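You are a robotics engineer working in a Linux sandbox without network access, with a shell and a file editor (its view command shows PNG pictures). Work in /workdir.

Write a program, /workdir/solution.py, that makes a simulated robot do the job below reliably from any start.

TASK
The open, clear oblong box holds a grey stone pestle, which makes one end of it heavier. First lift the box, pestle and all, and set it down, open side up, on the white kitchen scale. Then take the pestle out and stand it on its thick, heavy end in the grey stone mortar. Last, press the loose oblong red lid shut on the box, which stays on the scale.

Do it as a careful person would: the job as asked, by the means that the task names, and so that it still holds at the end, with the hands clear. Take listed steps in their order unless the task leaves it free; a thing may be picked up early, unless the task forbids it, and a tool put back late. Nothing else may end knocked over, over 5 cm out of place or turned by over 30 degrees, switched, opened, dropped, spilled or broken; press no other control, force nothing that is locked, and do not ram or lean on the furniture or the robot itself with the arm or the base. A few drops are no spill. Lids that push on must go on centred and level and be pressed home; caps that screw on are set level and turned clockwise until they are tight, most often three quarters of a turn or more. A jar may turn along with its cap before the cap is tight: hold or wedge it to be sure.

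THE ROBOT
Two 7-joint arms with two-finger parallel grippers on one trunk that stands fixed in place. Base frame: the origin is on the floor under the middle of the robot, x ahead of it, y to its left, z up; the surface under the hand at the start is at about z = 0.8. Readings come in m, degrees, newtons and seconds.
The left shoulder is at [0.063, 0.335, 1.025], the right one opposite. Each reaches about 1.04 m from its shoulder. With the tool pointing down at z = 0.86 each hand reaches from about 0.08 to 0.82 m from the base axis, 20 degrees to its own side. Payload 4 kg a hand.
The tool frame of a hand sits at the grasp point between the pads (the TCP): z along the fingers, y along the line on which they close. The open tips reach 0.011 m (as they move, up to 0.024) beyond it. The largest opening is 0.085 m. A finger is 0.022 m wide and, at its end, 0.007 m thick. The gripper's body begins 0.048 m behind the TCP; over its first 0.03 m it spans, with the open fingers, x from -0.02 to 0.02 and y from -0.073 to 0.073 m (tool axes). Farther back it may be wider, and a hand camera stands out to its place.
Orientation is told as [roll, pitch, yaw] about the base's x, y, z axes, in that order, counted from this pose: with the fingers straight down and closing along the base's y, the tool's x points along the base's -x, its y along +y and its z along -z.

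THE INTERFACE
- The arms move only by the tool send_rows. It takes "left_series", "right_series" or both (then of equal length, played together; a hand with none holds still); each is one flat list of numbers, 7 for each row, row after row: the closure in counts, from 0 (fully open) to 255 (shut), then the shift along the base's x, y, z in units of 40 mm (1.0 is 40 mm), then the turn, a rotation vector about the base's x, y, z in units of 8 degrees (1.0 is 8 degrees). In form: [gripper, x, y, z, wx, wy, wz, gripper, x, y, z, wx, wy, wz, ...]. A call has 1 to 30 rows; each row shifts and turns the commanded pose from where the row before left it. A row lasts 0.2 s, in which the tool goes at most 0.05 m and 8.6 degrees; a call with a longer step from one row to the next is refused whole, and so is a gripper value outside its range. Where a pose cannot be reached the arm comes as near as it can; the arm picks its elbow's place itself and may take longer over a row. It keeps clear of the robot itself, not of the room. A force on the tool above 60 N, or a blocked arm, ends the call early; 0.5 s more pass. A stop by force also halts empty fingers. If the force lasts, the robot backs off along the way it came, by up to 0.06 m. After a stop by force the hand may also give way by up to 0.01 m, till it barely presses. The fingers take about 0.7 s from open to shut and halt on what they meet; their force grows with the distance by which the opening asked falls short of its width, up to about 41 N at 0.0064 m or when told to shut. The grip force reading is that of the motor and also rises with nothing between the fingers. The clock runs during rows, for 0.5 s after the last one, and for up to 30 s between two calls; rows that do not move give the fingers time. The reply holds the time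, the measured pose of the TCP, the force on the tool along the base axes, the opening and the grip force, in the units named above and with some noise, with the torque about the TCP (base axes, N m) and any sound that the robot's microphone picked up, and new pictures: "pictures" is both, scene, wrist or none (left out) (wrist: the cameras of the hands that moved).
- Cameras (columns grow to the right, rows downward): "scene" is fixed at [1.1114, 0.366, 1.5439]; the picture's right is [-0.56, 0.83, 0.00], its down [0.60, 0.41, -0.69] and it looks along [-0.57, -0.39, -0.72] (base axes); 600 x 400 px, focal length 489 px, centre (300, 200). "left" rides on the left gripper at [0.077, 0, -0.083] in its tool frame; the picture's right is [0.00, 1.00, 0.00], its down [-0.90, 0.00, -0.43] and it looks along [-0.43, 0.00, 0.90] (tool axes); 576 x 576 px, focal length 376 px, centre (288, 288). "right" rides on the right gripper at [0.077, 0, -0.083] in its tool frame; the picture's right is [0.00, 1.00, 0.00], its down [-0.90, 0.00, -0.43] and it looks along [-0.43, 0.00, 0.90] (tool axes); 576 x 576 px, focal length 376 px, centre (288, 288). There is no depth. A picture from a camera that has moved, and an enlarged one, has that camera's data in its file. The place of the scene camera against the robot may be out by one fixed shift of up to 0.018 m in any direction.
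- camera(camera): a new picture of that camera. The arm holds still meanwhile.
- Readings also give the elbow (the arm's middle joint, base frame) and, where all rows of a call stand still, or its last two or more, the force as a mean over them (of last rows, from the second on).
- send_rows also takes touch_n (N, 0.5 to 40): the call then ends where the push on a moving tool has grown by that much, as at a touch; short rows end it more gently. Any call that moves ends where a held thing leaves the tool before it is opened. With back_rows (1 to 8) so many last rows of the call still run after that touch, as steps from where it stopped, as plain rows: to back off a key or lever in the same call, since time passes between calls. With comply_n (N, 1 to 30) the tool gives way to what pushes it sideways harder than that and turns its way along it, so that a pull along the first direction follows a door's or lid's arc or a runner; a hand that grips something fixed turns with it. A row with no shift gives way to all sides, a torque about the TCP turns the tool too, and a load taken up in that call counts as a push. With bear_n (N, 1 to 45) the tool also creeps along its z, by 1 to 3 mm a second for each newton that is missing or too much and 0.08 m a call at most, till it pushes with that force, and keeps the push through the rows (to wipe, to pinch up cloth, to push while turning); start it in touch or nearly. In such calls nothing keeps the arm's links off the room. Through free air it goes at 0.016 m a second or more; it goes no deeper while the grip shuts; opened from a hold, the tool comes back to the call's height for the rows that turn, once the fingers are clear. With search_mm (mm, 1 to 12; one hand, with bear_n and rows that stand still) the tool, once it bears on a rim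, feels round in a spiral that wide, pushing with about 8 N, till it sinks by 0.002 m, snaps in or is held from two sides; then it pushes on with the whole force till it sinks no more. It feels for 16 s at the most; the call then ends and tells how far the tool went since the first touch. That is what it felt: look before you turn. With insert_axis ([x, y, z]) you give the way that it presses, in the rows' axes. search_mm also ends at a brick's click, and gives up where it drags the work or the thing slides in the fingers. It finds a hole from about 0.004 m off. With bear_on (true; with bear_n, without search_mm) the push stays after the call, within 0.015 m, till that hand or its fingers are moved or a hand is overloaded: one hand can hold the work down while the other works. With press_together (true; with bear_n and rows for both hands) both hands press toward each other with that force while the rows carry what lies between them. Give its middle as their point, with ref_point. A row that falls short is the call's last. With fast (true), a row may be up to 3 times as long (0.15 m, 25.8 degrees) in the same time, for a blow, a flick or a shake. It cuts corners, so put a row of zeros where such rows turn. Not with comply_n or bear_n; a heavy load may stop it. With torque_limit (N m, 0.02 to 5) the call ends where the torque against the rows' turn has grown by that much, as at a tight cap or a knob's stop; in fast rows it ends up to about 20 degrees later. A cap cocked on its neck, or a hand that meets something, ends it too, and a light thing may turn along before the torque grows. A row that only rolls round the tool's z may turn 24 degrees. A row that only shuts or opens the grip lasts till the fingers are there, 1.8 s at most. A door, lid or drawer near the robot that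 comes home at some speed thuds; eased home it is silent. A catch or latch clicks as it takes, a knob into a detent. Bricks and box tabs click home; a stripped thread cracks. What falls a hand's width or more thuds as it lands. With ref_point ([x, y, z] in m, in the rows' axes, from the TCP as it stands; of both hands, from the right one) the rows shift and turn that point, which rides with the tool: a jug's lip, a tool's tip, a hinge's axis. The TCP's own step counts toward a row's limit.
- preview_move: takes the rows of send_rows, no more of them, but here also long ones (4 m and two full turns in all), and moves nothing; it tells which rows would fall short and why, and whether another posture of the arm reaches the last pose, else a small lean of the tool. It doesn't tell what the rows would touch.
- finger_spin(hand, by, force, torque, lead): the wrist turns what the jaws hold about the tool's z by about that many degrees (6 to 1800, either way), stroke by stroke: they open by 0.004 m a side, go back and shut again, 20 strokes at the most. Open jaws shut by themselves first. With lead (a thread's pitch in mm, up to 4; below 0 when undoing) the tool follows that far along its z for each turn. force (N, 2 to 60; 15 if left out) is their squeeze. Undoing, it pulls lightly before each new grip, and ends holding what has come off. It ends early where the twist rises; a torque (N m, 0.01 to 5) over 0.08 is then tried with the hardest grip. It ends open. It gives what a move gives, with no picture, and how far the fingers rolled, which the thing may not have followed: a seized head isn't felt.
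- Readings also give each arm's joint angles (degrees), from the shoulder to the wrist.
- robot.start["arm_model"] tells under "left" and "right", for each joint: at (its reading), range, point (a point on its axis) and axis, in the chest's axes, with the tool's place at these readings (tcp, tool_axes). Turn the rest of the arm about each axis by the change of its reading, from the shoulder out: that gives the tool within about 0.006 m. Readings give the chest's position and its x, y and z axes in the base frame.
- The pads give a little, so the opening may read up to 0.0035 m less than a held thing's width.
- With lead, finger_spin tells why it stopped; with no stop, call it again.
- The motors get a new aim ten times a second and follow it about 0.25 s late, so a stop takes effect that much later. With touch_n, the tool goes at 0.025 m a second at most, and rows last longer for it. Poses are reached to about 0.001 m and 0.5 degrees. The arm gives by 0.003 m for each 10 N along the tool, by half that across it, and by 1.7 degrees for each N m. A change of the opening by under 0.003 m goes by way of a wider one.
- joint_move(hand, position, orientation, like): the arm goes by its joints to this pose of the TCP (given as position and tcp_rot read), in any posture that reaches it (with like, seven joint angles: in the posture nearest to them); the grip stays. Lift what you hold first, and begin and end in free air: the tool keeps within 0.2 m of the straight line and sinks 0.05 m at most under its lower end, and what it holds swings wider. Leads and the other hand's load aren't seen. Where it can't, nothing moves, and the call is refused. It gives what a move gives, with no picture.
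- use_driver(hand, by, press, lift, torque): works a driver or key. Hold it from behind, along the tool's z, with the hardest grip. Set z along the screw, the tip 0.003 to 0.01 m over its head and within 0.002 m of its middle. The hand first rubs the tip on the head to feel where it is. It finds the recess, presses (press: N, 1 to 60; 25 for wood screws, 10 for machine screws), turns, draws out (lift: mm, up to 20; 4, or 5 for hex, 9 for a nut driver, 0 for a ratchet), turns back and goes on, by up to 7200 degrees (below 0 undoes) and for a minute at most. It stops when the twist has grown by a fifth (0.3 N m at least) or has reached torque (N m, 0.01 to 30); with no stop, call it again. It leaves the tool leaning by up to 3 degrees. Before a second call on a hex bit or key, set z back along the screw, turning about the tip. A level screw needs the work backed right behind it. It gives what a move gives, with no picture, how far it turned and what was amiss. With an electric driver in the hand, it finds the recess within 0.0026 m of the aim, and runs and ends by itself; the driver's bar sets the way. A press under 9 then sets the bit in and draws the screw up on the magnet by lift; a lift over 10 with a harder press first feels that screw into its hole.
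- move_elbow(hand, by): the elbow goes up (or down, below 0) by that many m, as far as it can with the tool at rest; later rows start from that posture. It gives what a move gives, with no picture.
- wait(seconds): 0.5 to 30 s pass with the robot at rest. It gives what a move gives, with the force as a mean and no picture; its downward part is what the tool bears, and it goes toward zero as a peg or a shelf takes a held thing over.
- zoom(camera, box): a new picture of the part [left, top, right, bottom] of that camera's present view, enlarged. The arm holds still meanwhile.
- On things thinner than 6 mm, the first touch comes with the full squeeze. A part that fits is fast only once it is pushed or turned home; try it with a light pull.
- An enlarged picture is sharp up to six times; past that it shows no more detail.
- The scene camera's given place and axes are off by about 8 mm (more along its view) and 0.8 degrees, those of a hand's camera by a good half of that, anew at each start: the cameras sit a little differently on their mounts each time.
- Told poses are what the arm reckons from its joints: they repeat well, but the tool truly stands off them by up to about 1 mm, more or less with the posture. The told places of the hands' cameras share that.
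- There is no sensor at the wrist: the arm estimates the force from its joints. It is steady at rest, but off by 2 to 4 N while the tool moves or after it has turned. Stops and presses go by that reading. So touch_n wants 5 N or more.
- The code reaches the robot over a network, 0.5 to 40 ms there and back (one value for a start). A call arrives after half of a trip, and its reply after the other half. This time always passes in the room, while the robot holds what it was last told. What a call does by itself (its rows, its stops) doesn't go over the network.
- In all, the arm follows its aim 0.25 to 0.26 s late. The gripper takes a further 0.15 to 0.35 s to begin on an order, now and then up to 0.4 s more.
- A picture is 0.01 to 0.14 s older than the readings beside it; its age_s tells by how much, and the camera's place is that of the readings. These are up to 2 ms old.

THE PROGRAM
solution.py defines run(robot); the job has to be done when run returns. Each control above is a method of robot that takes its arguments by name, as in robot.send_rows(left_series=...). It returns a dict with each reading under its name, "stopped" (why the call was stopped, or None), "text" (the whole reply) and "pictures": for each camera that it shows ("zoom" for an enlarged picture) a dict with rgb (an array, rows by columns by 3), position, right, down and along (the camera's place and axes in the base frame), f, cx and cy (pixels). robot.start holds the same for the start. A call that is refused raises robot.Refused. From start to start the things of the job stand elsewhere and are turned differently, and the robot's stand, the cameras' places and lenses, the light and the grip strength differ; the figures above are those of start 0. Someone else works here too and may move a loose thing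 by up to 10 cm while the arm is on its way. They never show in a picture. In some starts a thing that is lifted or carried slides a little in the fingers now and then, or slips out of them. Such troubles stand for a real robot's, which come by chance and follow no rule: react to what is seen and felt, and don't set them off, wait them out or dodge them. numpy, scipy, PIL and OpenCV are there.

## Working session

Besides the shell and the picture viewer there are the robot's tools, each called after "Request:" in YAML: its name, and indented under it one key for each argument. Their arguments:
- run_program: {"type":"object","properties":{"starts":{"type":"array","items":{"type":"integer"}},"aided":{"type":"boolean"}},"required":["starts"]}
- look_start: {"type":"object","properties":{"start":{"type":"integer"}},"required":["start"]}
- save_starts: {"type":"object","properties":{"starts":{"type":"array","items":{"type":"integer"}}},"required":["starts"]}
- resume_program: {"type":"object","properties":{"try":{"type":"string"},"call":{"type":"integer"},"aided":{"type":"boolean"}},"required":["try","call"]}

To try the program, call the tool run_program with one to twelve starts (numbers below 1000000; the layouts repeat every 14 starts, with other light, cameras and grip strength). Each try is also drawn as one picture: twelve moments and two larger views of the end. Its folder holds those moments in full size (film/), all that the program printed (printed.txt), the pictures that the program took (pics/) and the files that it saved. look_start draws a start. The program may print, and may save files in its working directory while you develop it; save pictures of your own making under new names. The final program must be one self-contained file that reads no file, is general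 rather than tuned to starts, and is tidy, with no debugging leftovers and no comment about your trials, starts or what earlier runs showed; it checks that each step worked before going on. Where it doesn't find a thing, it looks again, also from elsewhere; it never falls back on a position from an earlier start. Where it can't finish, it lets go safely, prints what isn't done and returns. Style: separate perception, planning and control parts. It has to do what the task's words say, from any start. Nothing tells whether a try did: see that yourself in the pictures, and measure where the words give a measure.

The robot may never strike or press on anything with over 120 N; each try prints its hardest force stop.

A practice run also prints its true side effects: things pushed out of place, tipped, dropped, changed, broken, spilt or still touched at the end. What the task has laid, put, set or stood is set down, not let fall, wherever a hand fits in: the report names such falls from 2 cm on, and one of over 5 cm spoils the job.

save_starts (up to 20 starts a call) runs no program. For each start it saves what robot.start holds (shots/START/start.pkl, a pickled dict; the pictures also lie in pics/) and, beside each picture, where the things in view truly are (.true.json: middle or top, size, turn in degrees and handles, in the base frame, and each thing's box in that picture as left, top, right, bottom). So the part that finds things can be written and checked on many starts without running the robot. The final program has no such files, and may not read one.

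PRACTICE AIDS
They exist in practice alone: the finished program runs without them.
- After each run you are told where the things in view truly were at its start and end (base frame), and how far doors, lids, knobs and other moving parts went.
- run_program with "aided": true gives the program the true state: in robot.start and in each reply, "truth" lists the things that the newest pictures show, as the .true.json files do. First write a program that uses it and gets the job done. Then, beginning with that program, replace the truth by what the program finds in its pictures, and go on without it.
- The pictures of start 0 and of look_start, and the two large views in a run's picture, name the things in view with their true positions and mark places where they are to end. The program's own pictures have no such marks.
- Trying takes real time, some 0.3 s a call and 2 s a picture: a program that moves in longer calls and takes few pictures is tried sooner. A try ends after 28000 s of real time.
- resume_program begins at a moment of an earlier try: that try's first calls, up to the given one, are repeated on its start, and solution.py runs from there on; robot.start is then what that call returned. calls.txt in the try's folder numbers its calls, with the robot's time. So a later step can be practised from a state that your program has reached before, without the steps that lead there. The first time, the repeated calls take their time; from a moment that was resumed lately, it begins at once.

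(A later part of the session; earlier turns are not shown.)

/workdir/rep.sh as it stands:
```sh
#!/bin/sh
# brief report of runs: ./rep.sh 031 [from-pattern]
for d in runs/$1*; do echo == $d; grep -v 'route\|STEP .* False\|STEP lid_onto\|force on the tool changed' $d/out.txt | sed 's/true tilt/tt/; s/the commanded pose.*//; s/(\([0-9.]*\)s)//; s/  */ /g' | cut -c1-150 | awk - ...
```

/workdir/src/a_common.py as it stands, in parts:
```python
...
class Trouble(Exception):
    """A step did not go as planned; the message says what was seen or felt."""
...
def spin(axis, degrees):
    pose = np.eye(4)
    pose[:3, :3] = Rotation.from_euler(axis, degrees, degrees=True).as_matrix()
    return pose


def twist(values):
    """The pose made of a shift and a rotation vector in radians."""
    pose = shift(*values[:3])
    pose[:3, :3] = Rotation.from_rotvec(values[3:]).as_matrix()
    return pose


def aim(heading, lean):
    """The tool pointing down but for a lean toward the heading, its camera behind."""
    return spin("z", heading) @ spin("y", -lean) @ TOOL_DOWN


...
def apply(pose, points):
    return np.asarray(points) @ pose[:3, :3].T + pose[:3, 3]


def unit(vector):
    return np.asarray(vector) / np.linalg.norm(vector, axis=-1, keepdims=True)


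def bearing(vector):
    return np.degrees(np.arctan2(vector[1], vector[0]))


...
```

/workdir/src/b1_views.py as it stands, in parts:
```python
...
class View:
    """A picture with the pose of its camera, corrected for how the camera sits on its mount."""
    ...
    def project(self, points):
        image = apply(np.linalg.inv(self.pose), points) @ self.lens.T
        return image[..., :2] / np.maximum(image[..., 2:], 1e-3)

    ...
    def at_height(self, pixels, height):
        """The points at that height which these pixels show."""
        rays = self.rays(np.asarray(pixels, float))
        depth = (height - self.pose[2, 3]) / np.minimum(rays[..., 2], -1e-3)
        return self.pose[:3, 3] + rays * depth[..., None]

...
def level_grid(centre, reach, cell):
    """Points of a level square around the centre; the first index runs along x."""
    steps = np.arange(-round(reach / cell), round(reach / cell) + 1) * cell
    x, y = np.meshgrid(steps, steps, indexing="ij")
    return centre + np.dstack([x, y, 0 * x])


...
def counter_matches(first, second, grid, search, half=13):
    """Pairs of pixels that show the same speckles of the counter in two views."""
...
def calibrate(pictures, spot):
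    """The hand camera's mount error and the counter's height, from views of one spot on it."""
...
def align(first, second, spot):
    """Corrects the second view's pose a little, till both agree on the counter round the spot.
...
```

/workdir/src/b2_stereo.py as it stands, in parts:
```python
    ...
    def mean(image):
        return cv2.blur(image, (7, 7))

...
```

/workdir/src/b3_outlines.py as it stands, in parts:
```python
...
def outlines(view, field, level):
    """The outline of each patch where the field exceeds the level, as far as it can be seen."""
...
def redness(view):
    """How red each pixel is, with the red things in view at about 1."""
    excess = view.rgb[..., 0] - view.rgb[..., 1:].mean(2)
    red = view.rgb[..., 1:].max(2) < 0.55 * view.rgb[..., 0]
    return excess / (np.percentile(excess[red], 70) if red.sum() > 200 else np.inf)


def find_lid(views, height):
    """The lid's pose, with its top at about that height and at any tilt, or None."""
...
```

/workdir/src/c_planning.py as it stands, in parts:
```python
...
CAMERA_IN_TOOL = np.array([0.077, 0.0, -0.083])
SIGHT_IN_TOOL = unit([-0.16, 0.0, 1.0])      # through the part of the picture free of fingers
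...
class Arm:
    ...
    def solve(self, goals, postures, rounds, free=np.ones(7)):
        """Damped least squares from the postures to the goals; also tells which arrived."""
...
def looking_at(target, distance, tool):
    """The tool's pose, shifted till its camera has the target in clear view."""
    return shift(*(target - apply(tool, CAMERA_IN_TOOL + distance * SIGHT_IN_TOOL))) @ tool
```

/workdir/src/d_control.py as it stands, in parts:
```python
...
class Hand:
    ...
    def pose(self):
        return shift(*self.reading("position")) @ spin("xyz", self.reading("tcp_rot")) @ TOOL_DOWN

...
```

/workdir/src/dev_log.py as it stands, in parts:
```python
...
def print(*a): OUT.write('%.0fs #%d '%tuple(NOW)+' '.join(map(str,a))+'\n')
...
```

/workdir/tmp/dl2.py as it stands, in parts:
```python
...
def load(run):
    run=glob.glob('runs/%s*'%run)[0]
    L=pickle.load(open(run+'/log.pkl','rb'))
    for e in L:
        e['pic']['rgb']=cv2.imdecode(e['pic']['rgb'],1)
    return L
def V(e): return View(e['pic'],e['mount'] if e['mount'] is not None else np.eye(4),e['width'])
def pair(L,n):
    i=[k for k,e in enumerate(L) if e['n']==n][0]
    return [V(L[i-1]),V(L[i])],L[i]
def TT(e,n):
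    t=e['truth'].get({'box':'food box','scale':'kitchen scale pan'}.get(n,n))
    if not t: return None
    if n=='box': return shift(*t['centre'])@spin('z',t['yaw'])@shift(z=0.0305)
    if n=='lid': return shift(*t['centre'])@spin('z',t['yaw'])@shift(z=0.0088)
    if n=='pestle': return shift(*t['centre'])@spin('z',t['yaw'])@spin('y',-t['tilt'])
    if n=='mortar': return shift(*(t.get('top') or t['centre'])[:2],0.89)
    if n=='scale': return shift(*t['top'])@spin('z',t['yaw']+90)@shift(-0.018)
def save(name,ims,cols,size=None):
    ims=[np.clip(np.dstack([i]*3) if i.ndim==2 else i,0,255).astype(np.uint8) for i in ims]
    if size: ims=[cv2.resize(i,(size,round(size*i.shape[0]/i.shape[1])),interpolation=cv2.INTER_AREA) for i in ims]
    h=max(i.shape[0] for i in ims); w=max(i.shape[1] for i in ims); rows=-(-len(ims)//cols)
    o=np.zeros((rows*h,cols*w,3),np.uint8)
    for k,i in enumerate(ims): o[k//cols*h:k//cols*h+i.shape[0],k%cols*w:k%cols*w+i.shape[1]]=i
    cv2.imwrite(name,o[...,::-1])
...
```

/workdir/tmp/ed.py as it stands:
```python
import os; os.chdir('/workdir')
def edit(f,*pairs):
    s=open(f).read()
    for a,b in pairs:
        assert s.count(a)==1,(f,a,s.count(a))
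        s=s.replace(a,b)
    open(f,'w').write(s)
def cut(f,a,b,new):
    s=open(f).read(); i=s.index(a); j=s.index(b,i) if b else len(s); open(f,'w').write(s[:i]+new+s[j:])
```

```bash
cd /workdir && for s in 213 211 209; do ./rep.sh 039_start$s "STEP pestle_into_mortar True" 40 | grep -v 'see mortar\|see pestle\|shut 0.0$' | cut -c1-130; done
```

```text
== runs/039_start213
238s #123 STEP pestle_into_mortar True
248s #129 see lid [0.7932 0.1269 0.8299] yaw 44.6 tilt 0.7 err [ 1.2 -0.1 3.1] -0.4 tt 0 
257s #135 see box [0.5625 0.0498 0.8792] yaw 75.7 tilt 0.0 err [ 1.5 -0.2 0.7] -0.3 tt 0 
269s #142 recheck box [0.5623 0.0495 0.8792] yaw 75.8 tilt 0.0 err [ 1.3 -0.5 0.7] -0.2 tt 0
277s #146 follow lid NONE
277s #146 press_lid: the lid is not where it was
286s #154 see lid [0.7933 0.1265 0.8304] yaw 44.5 tilt 0.6 err [ 1.3 -0.5 3.6] -0.5 tt 0 
293s #160 see box [0.5625 0.0498 0.8792] yaw 75.8 tilt 0.0 err [ 1.5 -0.2 0.7] -0.2 tt 0 
305s #167 recheck box [0.5627 0.0492 0.8792] yaw 75.9 tilt 0.0 err [ 1.7 -0.8 0.7] -0.1 tt 0
313s #171 follow lid [0.7934 0.1261 0.8275] yaw -135.5 tilt 0.0 err [ 1.4 -0.9 0.7] -0.5 tt 0
316s #173 feel 6 False [0.2 0.3 1.3] F [ 0.5 -0.4 1.4]
317s #174 shut 0.0122
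319s #175 stop send_rows row 8 (left hand): the held thing left the tool; 
320s #176 press_lid: the left hand was stopped in row 8 (left hand): the held thing left the tool; 
323s #177 lag follow left [ 1. 4. -1.] [ 0. -0. 0.] at [0.6842 0.0479 1.0211] q [ 25. 46.7 9.2 41.8 -11.6 80.3 18.9] want 
330s #184 see lid [0.7901 0.1208 0.8295] yaw 44.6 tilt 1.0 err [ 1.1 -0.2 2.7] -0.4 tt 0 
337s #190 see box [0.5627 0.0497 0.8792] yaw 75.9 tilt 0.0 err [ 1.7 -0.3 0.7] -0.1 tt 0 
349s #197 recheck box [0.5626 0.0493 0.8792] yaw -104.3 tilt 0.0 err [ 1.6 -0.7 0.7] -0.3 tt 0
357s #201 follow lid [0.7904 0.1197 0.8275] yaw -135.4 tilt 0.0 err [ 1.4 -1.3 0.7] -0.4 tt 0
360s #203 feel 6 False [-0. -0.4 1.2] F [-1.2 -0.2 1.2]
361s #204 shut 0.0122
370s #206 stop send_rows row 27 (left hand): the held thing left the tool; 
370s #206 feel 10 True [-8.3 2.2 8.7] F [-0.3 0.5 0.8]
372s #209 truth lid [0.561, 0.048, 0.879] -105.0 0 box [0.561, 0.048, 0.848] 75.0 0
382s #217 see lid [0.5627 0.0471 0.8896] yaw 74.7 tilt 0.3 err [ 1.7 -0.9 1.8] -0.3 tt 0 
390s #221 feel 6 False [ 0.6 -0. 3.1] F [0.1 1.1 4.1]
394s #223 lag follow left [ 0. 0. -25.] [-0. -0. 0.] at [0.5627 0.0471 0.9632] q [28.1 41.2 -2.3 66.4 1.5 72.4 14.8] want 
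394s #223 press [39.7549 0.0023]
402s #231 see lid [0.5622 0.0475 0.8884] yaw 74.7 tilt 0.3 err [ 2.2 -0.5 2.6] -0.3 tt 0 
402s #231 STEP press_lid True
412s #237 STEP pestle_into_mortar True
412s #237 The job is done.
== runs/039_start211
61s #46 see box NONE far 
236s #133 STEP pestle_into_mortar True
246s #139 see lid NONE far 
256s #145 see lid [0.7946 0.058 0.8325] yaw 43.7 tilt 1.9 err [2.6 1. 5.7] -1.3 tt 0 far 
263s #151 see lid [0.7926 0.0569 0.834 ] yaw 43.9 tilt 1.9 err [ 0.6 -0.1 7.2] -1.1 tt 0 
270s #157 see box [ 0.5586 -0.0097 0.8787] yaw 103.7 tilt 0.0 err [-0.4 3.3 0.2] -1.3 tt 0 
285s #165 recheck box [ 0.5589 -0.0112 0.8787] yaw 104.9 tilt 0.0 err [-0.1 1.8 0.2] -0.1 tt 0
294s #169 follow lid [0.7933 0.0614 0.8341] yaw -135.0 tilt 1.9 err [1.3 4.4 7.3] 0.0 tt 0
297s #171 feel 6 False [-0.3 -0. -0.6] F [ 0.9 0.9 -0.1]
300s #173 press_lid: the lid is not firmly in the fingers (opening 0.0000 m)
309s #181 see lid [0.7918 0.0559 0.8268] yaw 44.5 tilt 0.6 err [0.8 0.9 0. ] -0.5 tt 0 
317s #187 see box [ 0.5589 -0.0117 0.8787] yaw 104.8 tilt 0.0 err [-0.1 1.3 0.2] -0.2 tt 0 
333s #194 recheck box [ 0.5591 -0.0121 0.8787] yaw 104.9 tilt 0.0 err [0.1 0.9 0.2] -0.1 tt 0
341s #198 follow lid [0.7917 0.0557 0.827 ] yaw -135.5 tilt 0.0 err [0.7 0.7 0.2] -0.5 tt 0
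344s #200 feel 6 False [-0.2 -0. 1.7] F [-1.5 0. 3.3]
345s #201 shut 0.0121
355s #203 feel 10 False [ 0.3 -0.2 0.4] F [-0.2 -0.9 1. ]
357s #206 truth lid [0.565, -0.011, 0.879] -75.0 1 box [0.565, -0.012, 0.848] 105.0 0
366s #214 see lid [ 0.565 -0.0101 0.8863] yaw 104.8 tilt 1.2 err [ 0. 0.9 -1.5] -0.2 tt 0 
373s #218 feel 6 True [ 0.2 -0.1 7. ] F [-0.5 -0.2 1.4]
378s #220 lag follow left [ -0. 0. -30.] [-0. -0. 0.] at [ 0.5652 -0.0102 0.9669] q [ 33.4 45.8 -1.1 57.3 0.8 76.6 -34.3] want 
378s #220 press [41.4231 0.0028]
386s #228 see lid [ 0.565 -0.0104 0.8851] yaw 104.9 tilt 1.0 err [ 0. 0.6 -0.7] -0.1 tt 0 
386s #228 STEP press_lid True
393s #234 STEP pestle_into_mortar True
393s #234 The job is done.
== runs/039_start209
190s #110 STEP pestle_into_mortar True
200s #116 see lid [0.521 0.6511 0.8284] yaw 89.9 tilt 0.3 err [1. 1.1 1.6] -0.1 tt 0 
208s #122 see box [0.4122 0.4332 0.879 ] yaw 90.9 tilt 0.0 err [1.2 1.2 0.5] -0.1 tt 0 
221s #129 recheck box [0.4123 0.433 0.879 ] yaw 90.8 tilt 0.0 err [1.3 1. 0.5] -0.2 tt 0
229s #133 follow lid [0.5213 0.6512 0.8273] yaw 89.9 tilt 0.0 err [1.3 1.2 0.5] -0.1 tt 0
232s #135 feel 6 False [-0.1 0.4 1.8] F [-0.9 0.1 1.3]
234s #136 shut 0.012
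243s #138 feel 10 True [4.4 1. 5.8] F [ 0.8 0.1 -0.4]
246s #141 truth lid [0.411, 0.437, 0.883] -89.0 7 box [0.409, 0.437, 0.848] 91.0 0
254s #149 see lid [0.4126 0.4388 0.8921] yaw 90.8 tilt 6.6 err [1.6 1.8 0.3] -0.2 tt 7 
266s #153 feel 6 False [-0.3 -0.3 -0.1] F [-0.8 -0.3 0.2]
269s #155 STEP nudge None
278s #163 see lid [0.4013 0.4372 0.888 ] yaw 91.4 tilt 0.7 err [0.3 1.2 0.2] 0.4 tt 0 
286s #167 feel 6 True [0.2 0.3 5.4] F [-0.1 -1.4 0.7]
290s #169 lag follow left [ -0. -0. -20.] [ 0. -0. 0.] at [0.4015 0.4375 0.967 ] q [-17.8 13.4 -0.2 110.9 0.1 55.6 62.5] want 
290s #169 press [40.035 0.0021]
298s #177 see lid [0.4023 0.4373 0.8866] yaw 91.5 tilt 0.6 err [1.3 1.3 0.8] -0.5 tt 0 
298s #177 STEP press_lid True
306s #183 STEP pestle_into_mortar True
306s #183 The job is done.
```

```bash
cd /workdir && cat > tmp/l2.py <<'EOF'
exec(open('tmp/dl2.py').read())
ims=[]
for run,ns in (('039_start211',(139,151,169)),('039_start213',(129,146,231))):
    L=load(run)
    for n in ns:
        e=[e for e in L if e['n']==n][0]; v=V(e); im=v.rgb.copy()
        for o in outlines(v,redness(v),0.45):
            for x,y in o: cv2.circle(im,(int(x),int(y)),1,(0,255,0),-1)
        ims.append(im)
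save('tmp/l2.png',ims,3,500)
EOF
python3 tmp/l2.py
```

```text
(no output)
```

View /workdir/tmp/l2.png

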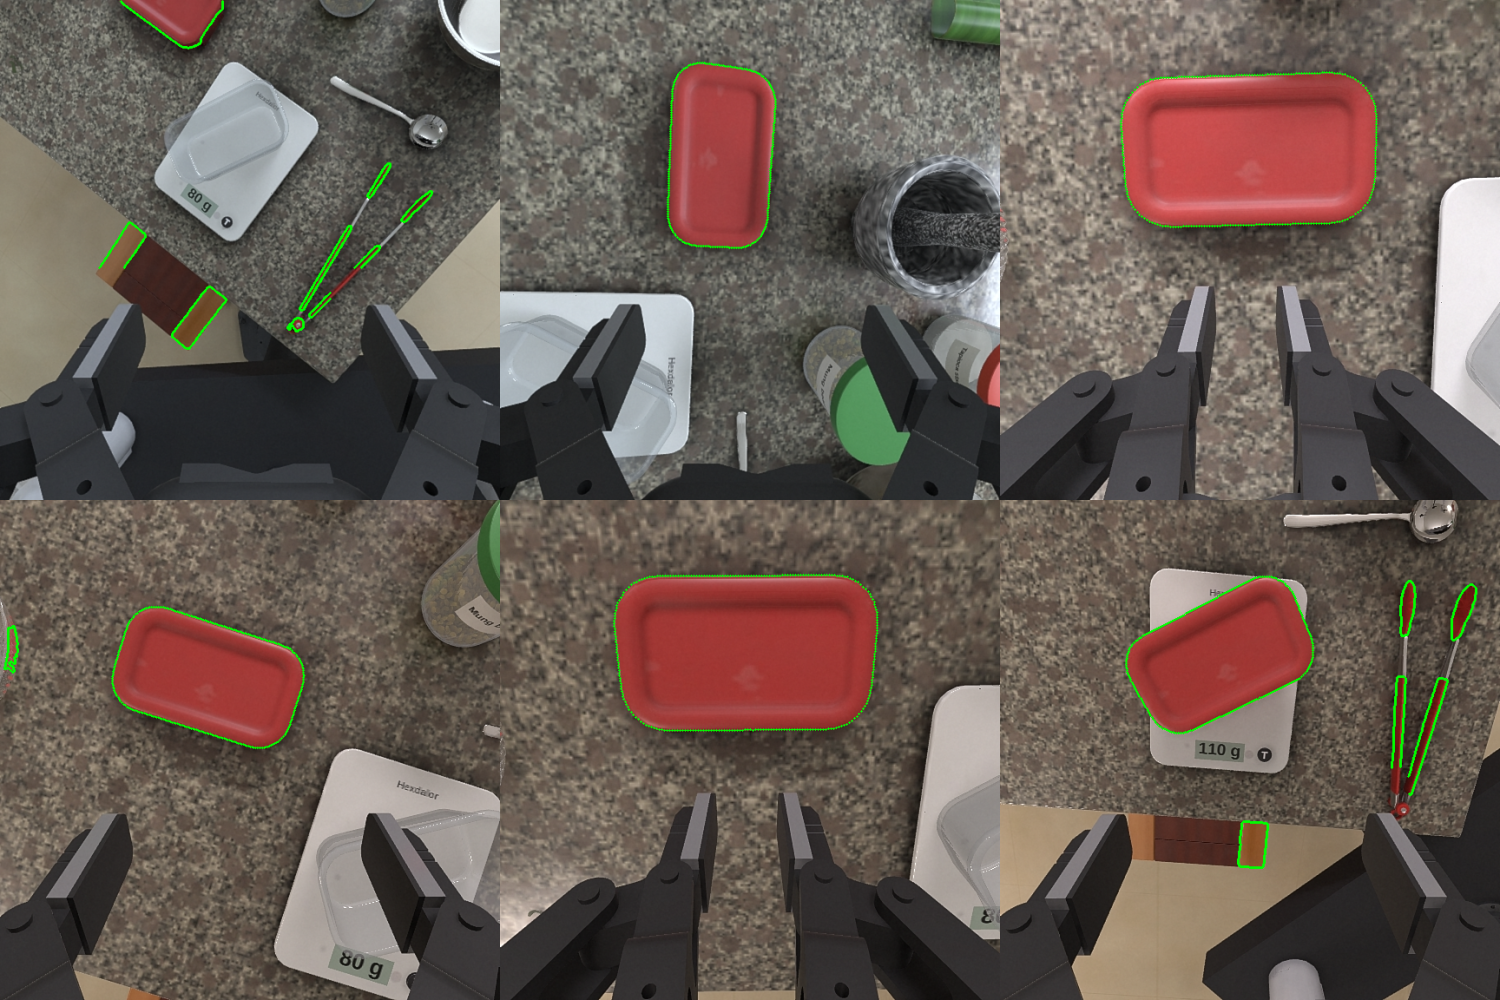

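```bash
cd /workdir && grep -h 'calibrate' runs/039*/out.txt runs/031*/out.txt; grep -n -B1 -A0 'see lid\|see box\|see scale' runs/039_start211/out.txt | cut -c1-130 | head -24; cat src/b1_views.py
```

```text
19s #16 calibrate [-2.1 -3.1 -2.3] [0.17 0.77 0.19] 0.7992 (2.8s)
131s #80 calibrate [0.8 1.4 1.6] [-0.11 -0.35 -0.18] 0.7998 (2.5s)
20s #16 calibrate [ 3.4 -4.2  9.5] [ 0.31 -0.33 -0.41] 0.8003 (2.4s)
21s #16 calibrate [-3.8  1.   7.2] [0.03 0.17 0.52] 0.7994 (3.0s)
112s #68 calibrate [-0.7 -0.6 -7.8] [-0.01  0.51  0.05] 0.7995 (2.3s)
20s #16 calibrate [  1.2   0.4 -16.4] [-0.29 -0.68  0.73] 0.801 (2.5s)
130s #80 calibrate [1.2 0.1 1.5] [-0.41  0.13  0.27] 0.8 (2.3s)
20s #16 calibrate [ 0.3 -0.  -6.4] [-0.25  0.09 -0.08] 0.7995 (2.8s)
107s #68 calibrate [ 4.8 -1.1  6.8] [-0.16  0.04 -0.3 ] 0.8009 (2.8s)
31s #17 calibrate [ 3.  -0.1 -2.9] [ 0.26 -0.17  0.44] 0.8005 (2.7s)
31s #17 calibrate [0.2 0.3 1.9] [ 0.68  0.44 -0.66] 0.8002 (2.4s)
20s #16 calibrate [-2.4  3.4 -3.2] [ 0.05  0.21 -0.38] 0.7995 (2.3s)
109s #68 calibrate [ 0.7 -3.5  2.6] [ 0.06  0.02 -0.16] 0.7989 (2.3s)
20s #16 calibrate [ 1.  -4.1  7.6] [0.04 0.41 0.31] 0.7991 (2.3s)
130s #80 calibrate [-0.7 -1.2 -8.5] [-0.3  -0.43 -0.08] 0.8001 (2.4s)
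21s #16 calibrate [ 4.6 -3.  -3.2] [ 0.24  0.2  -0.46] 0.8002 (2.7s)
5-20s #16   route right 4/80 cost 0.10 (0.4s)
6:28s #22 see scale [ 0.5455 -0.0049  0.819 ] yaw -46.3 tilt 0.0  err [1.2 2.4 1. ] -1.3 true tilt None  (0.1s)
--
13-53s #40   route right 28/80 cost 0.62 (0.9s)
14:61s #46 see box NONE far (7.3s)
15-61s #46   route right 28/80 cost 0.60 (0.8s)
16:76s #52 see box [0.6841 0.195  0.8617] yaw 39.4 tilt 0.0  err [2.1 5.  1.2] -1.6 true tilt 0 far (7.3s)
17-76s #52   route right 28/80 cost 0.57 (0.8s)
18:90s #58 see box [0.682  0.1907 0.8617] yaw 39.6 tilt 0.0  err [0.  0.7 1.2] -1.4 true tilt 0  (2.8s)
--
20-90s #58   route right 3/80 cost 0.10 (0.8s)
21:101s #64 see scale [ 0.5458 -0.0045  0.819 ] yaw -46.4 tilt 0.0  err [1.5 2.7 1. ] -1.4 true tilt None  (0.1s)
--
32-156s #91   route left 5/80 cost 0.09 (0.9s)
33:166s #99 see box [ 0.5603 -0.0127  0.8787] yaw 104.6 tilt 0.0  err [0.3 1.3 0.2] 0.6 true tilt 0  (4.5s)
--
52-236s #133   route right 29/80 cost 0.65 (0.7s)
53:246s #139 see lid NONE far (0.3s)
54-246s #139   route right 28/80 cost 0.72 (0.7s)
55:256s #145 see lid [0.7946 0.058  0.8325] yaw 43.7 tilt 1.9  err [2.6 1.  5.7] -1.3 true tilt 0 far (0.5s)
56-256s #145   route right 19/80 cost 0.56 (0.8s)
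57:263s #151 see lid [0.7926 0.0569 0.834 ] yaw 43.9 tilt 1.9  err [ 0.6 -0.1  7.2] -1.1 true tilt 0  (0.3s)
58-263s #151   route right 3/80 cost 0.08 (0.7s)
59:270s #157 see box [ 0.5586 -0.0097  0.8787] yaw 103.7 tilt 0.0  err [-0.4  3.3  0.2] -1.3 true tilt 0  (3.3s)


# ======================================================================================
# Perception
# ======================================================================================

class View:
    """A picture with the pose of its camera, corrected for how the camera sits on its mount."""

    def __init__(self, picture, mount=np.eye(4), opening=None):
        self.rgb = np.asarray(picture["rgb"], np.float32)
        self.told = shift(*picture["position"])
        axes = np.transpose([picture["right"], picture["down"], picture["along"]])
        self.told[:3, :3] = Rotation.from_matrix(axes).as_matrix()
        self.pose = self.told @ mount
        self.lens = np.array([[picture["f"], 0, picture["cx"] - 0.5],
                              [0, picture["f"], picture["cy"] - 0.5], [0, 0, 1]])
        rows, columns = np.indices(self.rgb.shape[:2])
        across, down = (columns - picture["cx"]) / picture["f"], (rows - picture["cy"]) / picture["f"]
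        self.clear = np.ones(rows.shape, bool)
        if opening is not None:
            self.clear = down < np.select([abs(across) < 3.5 * opening - 0.045, abs(across) < 0.48],
                                          [0.6, 0.06], 0.25)

    @property
    def grey(self):
        return self.rgb.mean(2)

    @property
    def to_rays(self):
        """Takes (column, row, 1) to the direction in which that pixel looks."""
        return self.pose[:3, :3] @ np.linalg.inv(self.lens)

    def project(self, points):
        image = apply(np.linalg.inv(self.pose), points) @ self.lens.T
        return image[..., :2] / np.maximum(image[..., 2:], 1e-3)

    def rays(self, pixels):
        return np.insert(pixels, 2, 1, axis=-1) @ self.to_rays.T

    def at_height(self, pixels, height):
        """The points at that height which these pixels show."""
        rays = self.rays(np.asarray(pixels, float))
        depth = (height - self.pose[2, 3]) / np.minimum(rays[..., 2], -1e-3)
        return self.pose[:3, 3] + rays * depth[..., None]

    def sample(self, image, points):
        """The image's values where the points show; zero outside of it."""
        pixels = self.project(points).astype(np.float32)
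        grid = pixels.reshape(-1, *pixels.shape[-2:])
        values = cv2.remap(image.astype(np.float32), grid, None, cv2.INTER_LINEAR)
        return values.reshape(pixels.shape[:-1] + image.shape[2:])


def level_grid(centre, reach, cell):
    """Points of a level square around the centre; the first index runs along x."""
    steps = np.arange(-round(reach / cell), round(reach / cell) + 1) * cell
    x, y = np.meshgrid(steps, steps, indexing="ij")
    return centre + np.dstack([x, y, 0 * x])


def blurred(image, sigma):
    return cv2.GaussianBlur(image.astype(np.float32), (0, 0), sigma)


def detail(grey):
    return blurred(grey, 0.7) - blurred(grey, 4)


def summit(before, peak, after):
    """Where the parabola through three neighbouring values peaks, from the middle one."""
    return np.clip(0.5 * (after - before) / np.maximum(2 * peak - before - after, 1e-6), -1, 1)


def counter_matches(first, second, grid, search, half=13):
    """Pairs of pixels that show the same speckles of the counter in two views."""
    tops = [detail(view.sample(view.grey, grid)) for view in (first, second)]
    seen = np.minimum(*(view.sample(view.clear, grid) for view in (first, second)))
    seen = ndimage.minimum_filter(seen, 2 * half + 9) > 0.99
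    edge = half + search
    pairs = []
    for i in range(edge, len(grid) - edge, 14):
        for j in range(edge, len(grid) - edge, 14):
            patch = tops[0][i - half:i + half + 1, j - half:j + half + 1]
            grain = np.median(abs(patch))
            if not seen[i, j] or grain < 1.5 or abs(patch).max() > 6 * grain:
                continue
            around = tops[1][i - edge:i + edge + 1, j - edge:j + edge + 1]
            score = cv2.matchTemplate(around, patch, cv2.TM_CCOEFF_NORMED)
            a, b = np.unravel_index(score.argmax(), score.shape)
            if score[a, b] > 0.65 and 0 < min(a, b) and max(a, b) < 2 * search:
                offset = [a - search + summit(*score[a - 1:a + 2, b]),
                          b - search + summit(*score[a, b - 1:b + 2]), 0]
                pairs.append([grid[i, j], grid[i, j] + offset * (grid[1, 1] - grid[0, 0])])
    pairs = np.reshape(pairs, (-1, 2, 3))
    return first.project(pairs[:, 0]), second.project(pairs[:, 1])


def calibrate(pictures, spot):
    """The hand camera's mount error and the counter's height, from views of one spot on it."""
    views = [View(picture, opening=0) for picture in pictures]
    spread = np.array([0.005] * 3 + [0.01] * 3 + [0.02])

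    def adopt(values):
        for view in views:
            view.pose = view.told @ twist(values[:6])
        return spot[2] + values[6]

    def misfit(values):
        height = adopt(values)
        gaps = [b.project(a.at_height(in_a, height)) - in_b for a, b, in_a, in_b in pairs]
        return np.r_[np.arcsinh(np.vstack(gaps).ravel() / 0.5), values / spread]

    values = np.zeros(7)
    for search in (32, 6):
        grid = level_grid(np.r_[spot[:2], adopt(values)], 0.28, 0.001)
        pairs = [(a, b, *counter_matches(a, b, grid, search))
                 for i, a in enumerate(views) for b in views[:i]]
        if sum(len(pair[2]) > 15 for pair in pairs) < len(views):
            raise Trouble("too little of the counter shows to check the hand camera")
        values = least_squares(misfit, values, x_scale=spread).x
    if np.median(abs(misfit(values))) > 1.5:
        raise Trouble("the hand camera's views of the counter disagree")
    return twist(values[:6]), adopt(values)


def align(first, second, spot):
    """Corrects the second view's pose a little, till both agree on the counter round the spot.

    Gives the pixels of the first view where they do.
    """
    in_first, in_second = counter_matches(first, second, level_grid(spot, 0.28, 0.001), 6)
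    if len(in_first) < 15:
        raise Trouble("too little of the counter shows to judge depth")
    points, told = first.at_height(in_first, spot[2]), second.pose
    spread = np.array([0.0002] * 3 + [0.0003] * 3)

    def misfit(values):
        second.pose = told @ twist(values)
        return np.r_[np.arcsinh((second.project(points) - in_second).ravel() / 0.3), values / spread]

    misfit(least_squares(misfit, np.zeros(6), x_scale=spread).x)
    return in_first
```

```bash
cd /workdir && cat > tmp/c1.py <<'EOF'
exec(open('tmp/dl2.py').read())
def cal(pictures, spot, free_f=False, verbose=True):
    views = [View(picture, opening=0) for picture in pictures]
    spread = np.array([0.005] * 3 + [0.01] * 3 + [0.02, 0.02 if free_f else 1e-7]); f0=views[0].lens[0,0]
    def adopt(values):
        for view in views:
            view.pose = view.told @ twist(values[:6]); view.lens[0,0]=view.lens[1,1]=f0*(1+values[7])
        return spot[2] + values[6]
    def gaps(values):
        height = adopt(values)
        return [b.project(a.at_height(in_a, height)) - in_b for a, b, in_a, in_b in pairs]
    def misfit(values):
        return np.r_[np.arcsinh(np.vstack(gaps(values)).ravel() / 0.5), values / spread]
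    values = np.zeros(8)
    for search in (32, 6, 6):
        grid = level_grid(np.r_[spot[:2], adopt(values)], 0.28, 0.001)
        pairs = [(a, b, *counter_matches(a, b, grid, search)) for i, a in enumerate(views) for b in views[:i]]
        values = least_squares(misfit, values, x_scale=spread).x
    g=gaps(values)
    if verbose: print('  ',(values[:3]*1e3).round(1),np.degrees(values[3:6]).round(2),round(spot[2]+values[6],4),'f%.4f'%values[7],[len(x) for x in g],np.round([np.median(np.linalg.norm(x,axis=1)) if len(x) else 0 for x in g],2))
    return values,pairs
if __name__=='__main__':
  for run in sys.argv[1:]:
    L=load(run)
    for side in ('left','right'):
        E=[e for e in L if e['side']==side and e['mount'] is None]
        if not E: continue
        v=View(E[0]['pic']); spot=v.pose[:3,3]+0  
        spot=apply(E[0]['pose'],CAMERA_IN_TOOL+0.3*SIGHT_IN_TOOL); spot[2]=0.8
        print(run,side,len(E),spot,[e['pic'].get('age_s') for e in E][:4])
        val,pairs=cal([e['pic'] for e in E[:4]],spot); cal([e['pic'] for e in E[:4]],spot,True)
        if run.endswith('211') and side=='right':
            ims=[e['pic']['rgb'].copy() for e in E]; vs=[]
            for a,b,ia,ib in pairs:
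                for v,p in ((a,ia),(b,ib)):
                    k=[i for i,e in enumerate(E) if np.allclose(e['pic']['position'],v.told[:3,3])][0]
                    for x,y in p: cv2.circle(ims[k],(int(x),int(y)),2,(0,255,0),-1)
            save('tmp/c1.png',ims,4,400)
EOF
python3 tmp/c1.py 039_start211 039_start213 039_start209 039_start210 039_start212
```

```text
039_start211 left 4 [ 0.5898 -0.0195  0.8   ] [0.038, 0.023, 0.042, 0.027]
   [1.2 0.  1.5] [-0.42  0.13  0.27] 0.8 f-0.0000 [112, 41, 157, 84, 206, 115] [0.11 0.09 0.06 0.1  0.11 0.1 ]
   [1.2 0.1 1.5] [-0.42  0.13  0.27] 0.8 f-0.0005 [108, 39, 161, 85, 204, 114] [0.1  0.11 0.07 0.09 0.1  0.1 ]
039_start211 right 4 [0.5842 0.0339 0.8   ] [0.03, 0.049, 0.041, 0.05]
   [  1.2   0.4 -16.6] [-0.29 -0.67  0.67] 0.801 f0.0000 [79, 42, 166, 106, 202, 134] [1.02 0.57 0.57 0.52 0.53 0.61]
   [  1.1   0.3 -16.5] [-0.27 -0.69  0.76] 0.8009 f0.0018 [76, 39, 165, 106, 204, 135] [1.07 0.53 0.57 0.55 0.55 0.61]
039_start213 left 4 [0.6697 0.152  0.8   ] [0.029, 0.025, 0.054, 0.039]
   [ 3.  -0.1 -2.9] [ 0.26 -0.17  0.43] 0.8005 f-0.0000 [118, 90, 189, 123, 218, 135] [0.32 0.28 0.21 0.29 0.31 0.15]
   [ 3.1  0.  -3. ] [ 0.24 -0.16  0.37] 0.8006 f-0.0027 [119, 88, 189, 122, 213, 134] [0.31 0.23 0.21 0.28 0.31 0.15]
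039_start209 left 4 [0.5787 0.7075 0.8   ] [0.121, 0.12, 0.122, 0.121]
   [ 3.4 -4.2  9.5] [ 0.31 -0.33 -0.41] 0.8003 f0.0000 [181, 103, 269, 150, 327, 227] [0.06 0.06 0.05 0.04 0.05 0.05]
   [ 3.4 -4.2  9.5] [ 0.31 -0.33 -0.4 ] 0.8003 f0.0003 [180, 104, 269, 150, 326, 227] [0.06 0.05 0.05 0.04 0.05 0.05]
039_start210 left 4 [0.6634 0.1306 0.8   ] [0.039, 0.036, 0.039, 0.025]
   [-0.7 -0.5 -7.8] [-0.01  0.51  0.05] 0.7995 f0.0000 [153, 96, 188, 125, 252, 133] [0.45 0.65 0.32 0.29 0.25 0.55]
   [-0.8 -0.7 -7.8] [-0.01  0.5   0.09] 0.7994 f0.0018 [153, 96, 188, 126, 254, 130] [0.44 0.65 0.3  0.28 0.24 0.55]
039_start210 right 4 [ 0.6091 -0.0014  0.8   ] [0.03, 0.036, 0.023, 0.026]
   [-3.9  1.   7.2] [0.03 0.17 0.53] 0.7995 f0.0000 [112, 69, 145, 117, 219, 137] [0.31 0.3  0.13 0.3  0.14 0.31]
   [-3.9  0.8  7.1] [0.05 0.17 0.55] 0.7993 f0.0037 [111, 68, 143, 118, 215, 135] [0.24 0.24 0.12 0.31 0.15 0.33]
039_start212 left 4 [0.6575 0.1165 0.8   ] [0.051, 0.025, 0.043, 0.03]
   [ 4.8 -1.1  6.8] [-0.16  0.04 -0.3 ] 0.8009 f-0.0000 [149, 84, 172, 124, 255, 117] [0.33 0.29 0.19 0.22 0.19 0.34]
   [ 4.9 -1.   6.9] [-0.17  0.05 -0.33] 0.801 f-0.0019 [154, 83, 173, 126, 257, 121] [0.34 0.29 0.18 0.25 0.19 0.35]
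039_start212 right 4 [ 0.608  -0.0034  0.8   ] [0.032, 0.049, 0.04, 0.038]
   [ 0.3  0.  -6.3] [-0.24  0.08 -0.08] 0.7995 f0.0000 [128, 79, 173, 130, 242, 161] [0.27 0.38 0.16 0.31 0.26 0.39]
   [ 0.2 -0.2 -6.3] [-0.23  0.08 -0.05] 0.7993 f0.0031 [124, 80, 172, 136, 240, 161] [0.26 0.36 0.15 0.33 0.27 0.39]
```

View /workdir/tmp/c1.png

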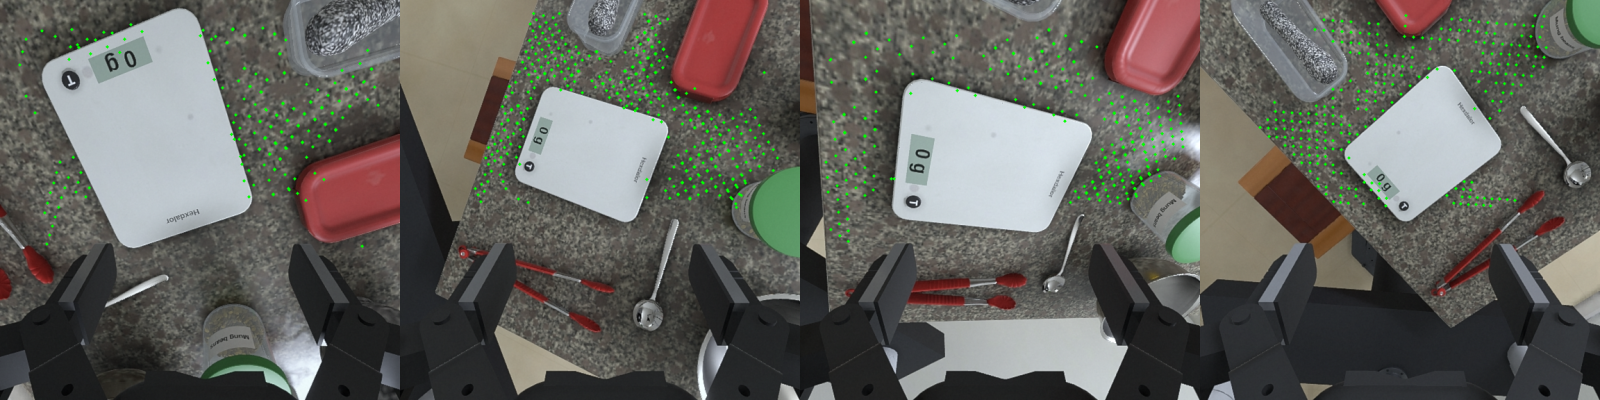

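```bash
cd /workdir && cat > tmp/c2.py <<'EOF'
exec(open('tmp/dl2.py').read())
# linear covariance analysis of calibration layouts
P=load('039_start211')[0]['pic']; 
CAM=np.eye(4); CAM[:3,:3]=np.array([[0,1,0],[-0.904,0,-0.428],[-0.428,0,0.904]]).T; CAM[:3,3]=CAMERA_IN_TOOL
spot=np.array([0,0,0.8]); f=376
def stations(S):
    out=[]
    for d,yaw,pitch,roll,dx,dy in S:
        out.append(looking_at(spot+[dx,dy,0],d,aim(0,0)@spin('xyz',[roll,9+pitch,yaw]))@CAM)
    return out
def proj(T,X):
    Y=apply(np.linalg.inv(T),X); return f*Y[:,:2]/Y[:,2:]
def back(T,p,h):
    r=np.c_[p/f,np.ones(len(p))]@T[:3,:3].T; return T[:3,3]+r*((h-T[2,3])/r[:,2])[:,None]
def analyse(S,nuis,sp=0.0005,sr=0.0015):
    Ts=stations(S); N=len(Ts); X=level_grid(spot,0.25,0.035).reshape(-1,3); X=X[np.linalg.norm(X[:,:2],axis=1)>0.1]
    vis=[(abs(p[:,0])<270)&(p[:,1]>-270)&(p[:,1]<10) for p in (proj(T,X) for T in Ts)]
    pairs=[(i,j,proj(Ts[i],X[vis[i]&vis[j]]),proj(Ts[j],X[vis[i]&vis[j]])) for i in range(N) for j in range(i)]
    def res(v):
        T=[Ts[k]@twist(v[:6]+v[7+6*k:13+6*k]) for k in range(N)]
        return np.vstack([proj(T[j],back(T[i],a,0.8+v[6]))-b for i,j,a,b in pairs]).ravel()
    n=7+6*N; J=np.array([res(np.eye(n)[k]*1e-6)/1e-6 for k in range(n)]).T
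    prior=np.r_[[0.004,0.004,0.007],[0.008]*3,0.02,([sp]*3+[sr]*3)*N]
    use=n if nuis else 7; sig=0.3 if nuis else 0.2
    K=np.linalg.solve(J[:,:use].T@J[:,:use]/sig**2+np.diag(1/prior[:use]**2),J[:,:use].T/sig**2)
    E=(K@J)[:7]-np.eye(n)[:7]; C=E@np.diag(prior**2)@E.T+K[:7]@K[:7].T*0.2**2
    tgt=apply(np.linalg.inv(CAM),CAMERA_IN_TOOL+0.24*SIGHT_IN_TOOL)
    A=np.c_[np.eye(3),-np.cross(np.eye(3),tgt).T*-1,np.zeros(3)]
    A=np.c_[np.eye(3),np.array([np.cross(e,tgt) for e in np.eye(3)]).T,np.zeros(3)]
    los=unit(tgt); u=np.cross(los,[1,0,0])
    sd=lambda a:np.sqrt(a@C@a)
    return 'lat %.2f %.2f depth %.2f roll %.2f counter %.2f  minpairs %d'%(sd(np.array([1,0,0])@A)*1e3,sd(u@A)*1e3,sd(los@A)*1e3,np.degrees(sd(np.r_[0,0,0,los,0])),sd(np.eye(7)[6])*1e3,np.median([len(p[2]) for p in pairs]))
old=[(0.3,-55,0,0,0,0),(0.45,0,18,12,0,0),(0.31,0,-18,-12,0,0),(0.45,55,0,0,0,0)]
sets={'old':old,
 'shift4':[(0.33,-55,0,0,0,0.07),(0.42,0,18,12,0,-0.08),(0.33,0,-18,-12,0,0.08),(0.42,55,0,0,0,-0.07)],
 'old+2':old+[(0.33,0,0,0,0,0.11),(0.33,0,0,0,0,-0.11)],
 'six':[(0.3,-55,0,0,0,0),(0.33,0,0,0,0,0.11),(0.42,0,20,14,0,0),(0.31,0,-20,-14,0,0),(0.33,0,0,0,0,-0.11),(0.42,55,0,0,0,0)],
 'six_b':[(0.3,-55,0,0,0,0),(0.3,0,0,20,0,0.1),(0.42,0,18,0,0,0),(0.31,0,-18,0,0,0),(0.3,0,0,-20,0,-0.1),(0.42,55,0,0,0,0)],
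 'six_c':[(0.3,-55,0,0,0,0),(0.3,0,0,-20,0,0.1),(0.42,0,18,0,0,0),(0.31,0,-18,0,0,0),(0.3,0,0,20,0,-0.1),(0.42,55,0,0,0,0)],
 'six_d':[(0.28,-60,0,0,0,0),(0.3,0,0,0,0,0.12),(0.3,0,18,18,0,0),(0.3,0,-18,-18,0,0),(0.3,0,0,0,0,-0.12),(0.28,60,0,0,0,0)],
}
for k,S in sets.items():
    for nu in (0,1): print('%-7s'%k,nu,analyse(S,nu))
EOF
python3 tmp/c2.py
```

```text
old     0 lat 1.12 0.94 depth 2.92 roll 0.82 counter 1.74  minpairs 39
old     1 lat 0.47 0.45 depth 1.66 roll 0.12 counter 0.99  minpairs 39
shift4  0 lat 1.74 1.14 depth 2.37 roll 0.84 counter 4.05  minpairs 29
shift4  1 lat 0.51 0.49 depth 1.50 roll 0.14 counter 1.18  minpairs 29
old+2   0 lat 0.86 0.96 depth 2.25 roll 0.26 counter 1.68  minpairs 35
old+2   1 lat 0.44 0.42 depth 1.30 roll 0.10 counter 0.97  minpairs 35
six     0 lat 0.79 0.88 depth 2.07 roll 0.26 counter 1.41  minpairs 33
six     1 lat 0.44 0.41 depth 1.26 roll 0.09 counter 0.86  minpairs 33
six_b   0 lat 0.76 0.74 depth 3.52 roll 0.30 counter 1.55  minpairs 38
six_b   1 lat 0.42 0.42 depth 1.80 roll 0.08 counter 0.91  minpairs 38
six_c   0 lat 0.93 1.06 depth 1.65 roll 0.25 counter 1.46  minpairs 21
six_c   1 lat 0.43 0.43 depth 0.96 roll 0.11 counter 0.93  minpairs 21
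six_d   0 lat 0.59 0.55 depth 1.65 roll 0.23 counter 1.20  minpairs 13
six_d   1 lat 0.40 0.40 depth 1.26 roll 0.10 counter 0.83  minpairs 13
```

```bash
cd /workdir && cp src/b1_views.py tmp/b1_old.py && python3 - <<'EOF'
exec(open('tmp/ed.py').read())
cut('src/b1_views.py','def calibrate(pictures, spot):','def align(','''def calibrate(pictures, spot):
    """The hand camera's mount error and the counter's height, from views of it round a spot.

    The arm's told pose may be a little off in each view, which the fit allows for.
    """
    views = [View(picture, opening=0) for picture in pictures]
    spread = np.r_[0.02, 0.004, 0.004, 0.007, [0.008] * 3, ([0.0005] * 3 + [0.0015] * 3) * len(views)]

    def adopt(values):
        for view, slip in zip(views, values[7:].reshape(-1, 6)):
            view.pose = view.told @ twist(values[1:7] + slip)
        return spot[2] + values[0]

    def misfit(values):
        height = adopt(values)
        gaps = [b.project(a.at_height(in_a, height)) - in_b for a, b, in_a, in_b in pairs]
        return np.r_[np.arcsinh(np.vstack(gaps).ravel() / 0.3), values / spread]

    values = np.zeros(len(spread))
    for search in (32, 6):
        grid = level_grid(np.r_[spot[:2], adopt(values)], 0.28, 0.001)
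        pairs = [(a, b, *counter_matches(a, b, grid, search))
                 for i, a in enumerate(views) for b in views[:i]]
        if sum(len(pair[2]) > 15 for pair in pairs) < len(views):
            raise Trouble("too little of the counter shows to check the hand camera")
        values = least_squares(misfit, values, x_scale=spread, ftol=1e-5, max_nfev=25).x
    if np.median(abs(misfit(values))) > 1:
        raise Trouble("the hand camera's views of the counter disagree")
    return twist(values[1:7]), adopt(values)


''')
EOF
cat > tmp/c3.py <<'EOF'
exec(open('tmp/dl2.py').read())
import re
for run in sys.argv[1:]:
    L=load(run); d=glob.glob('runs/%s*'%run)[0]; txt=open(d+'/out.txt').read()
    for side in ('left','right'):
        E=[e for e in L if e['side']==side and e['mount'] is None]
        if not E: continue
        spot=apply(E[0]['pose'],CAMERA_IN_TOOL+0.3*SIGHT_IN_TOOL); spot[2]=0.8
        t0=time.process_time(); M,h=calibrate([e['pic'] for e in E],spot); t0=time.process_time()-t0
        print(run,side,(M[:3,3]*1e3).round(1),Rotation.from_matrix(M[:3,:3]).as_rotvec(degrees=True).round(2),round(h,4),'%.1fs'%t0,end=' ')
        errs=[[],[]]
        for n in [int(m.group(1)) for m in re.finditer(r'#(\d+) see lid \[',txt)]:
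            vs,e=pair(L,n); T=TT(e,'lid')
            if e['side']!=side or e['truth']['lid']['tilt']>0: continue
            for k in (0,1):
                if k:
                    for v in vs: v.pose=v.told@M
                P=find_lid(vs,T[2,3]); errs[k].append(np.r_[(P[:3,3]-T[:3,3])*1e3,(bearing(P[:3,0])-bearing(T[:3,0])+90)%180-90])
        print(*(np.mean(x,0).round(1) for x in errs if x))
EOF
python3 tmp/c3.py 039_start211 039_start213 039_start209 039_start210 039_start212 039_start208 031_start204 031_start205 031_start206 031_start207
```

```text
039_start211 left [ 1.4 -0.   1.3] [-0.42  0.12  0.21] 0.8 2.4s [ 0.3  0.8 -0.8 -0.3] [ 0.3  0.7 -0.7 -0.2]
039_start211 right [-1.3  0.  -8.5] [-0.28  0.01 -0.06] 0.8 2.4s [ 0.9  1.4  8.6 -1.2] [ 1.7  0.6  1.2 -0.5]
039_start213 left [ 0.9 -0.5 -1. ] [0.19 0.19 0.09] 0.7997 2.6s [ 1.6 -0.5  3.2 -0.4] [1.8 0.5 1.3 0. ]
039_start209 left [ 3.3 -4.   9.1] [ 0.3  -0.31 -0.43] 0.8004 2.2s [ 0.9  1.3  0.9 -0.1] [ 0.9  1.5  1.4 -0. ]
039_start210 left [ 0.5 -0.2 -7.4] [0.04 0.4  0.14] 0.7997 2.3s [ 0.8  1.9 -0.   0.6] [ 0.6  1.2 -0.3  0.5]
039_start210 right [-3.   1.4  6.7] [0.04 0.09 0.38] 0.7997 1.9s [ 0.4  2.   1.5 -0.1] [0.3 1.6 2.1 0. ]
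039_start212 left [ 3.9 -1.5  6.4] [-0.29  0.16 -0.53] 0.8008 2.0s [ 1.6  0.2  1.3 -0.4] [ 1.5  0.8  1.5 -0.2]
039_start212 right [ 0.7  0.2 -6.9] [-0.14 -0.01 -0.08] 0.7988 2.1s 
039_start208 left [ 1.8  1.2 -0.4] [-0.1  -0.58  0.12] 0.8005 2.2s [ 0.9  0.9 -1.3  0.2] [ 1.3  0.2  0.7 -0.2]
039_start208 right [-2.1 -2.7 -2.1] [0.21 0.81 0.25] 0.7993 2.1s 
031_start204 left [ 0.4 -0.1  1.5] [ 0.6   0.34 -0.56] 0.8002 3.0s [-0.1  0.3  0.4  0.2] [-0.   0.4  0.7  0.1]
031_start205 left [ 0.9 -3.   1.9] [ 0.15 -0.02 -0.1 ] 0.799 3.0s [-1.   0.3 -1.6  0.2] [-0.8  0.2 -0.7  0.1]
031_start205 right [-2.3  2.2 -3.6] [-0.05  0.08 -0.15] 0.799 2.7s 
031_start206 left [-0.2 -1.1 -9.1] [-0.24 -0.54  0.08] 0.8001 2.9s [-1.7 -0.2 -1.9  0.4] [-1.6 -0.7 -1.2  0.3]
031_start206 right [ 1.9 -3.   5. ] [0.12 0.31 0.25] 0.8003 2.9s 
031_start207 left [ 3.7 -2.7 -3.6] [ 0.31  0.28 -0.52] 0.7999 3.6s [-0.1 -1.2  0.1 -0.3] [ 0.4 -1.   0.5 -0.3]
```

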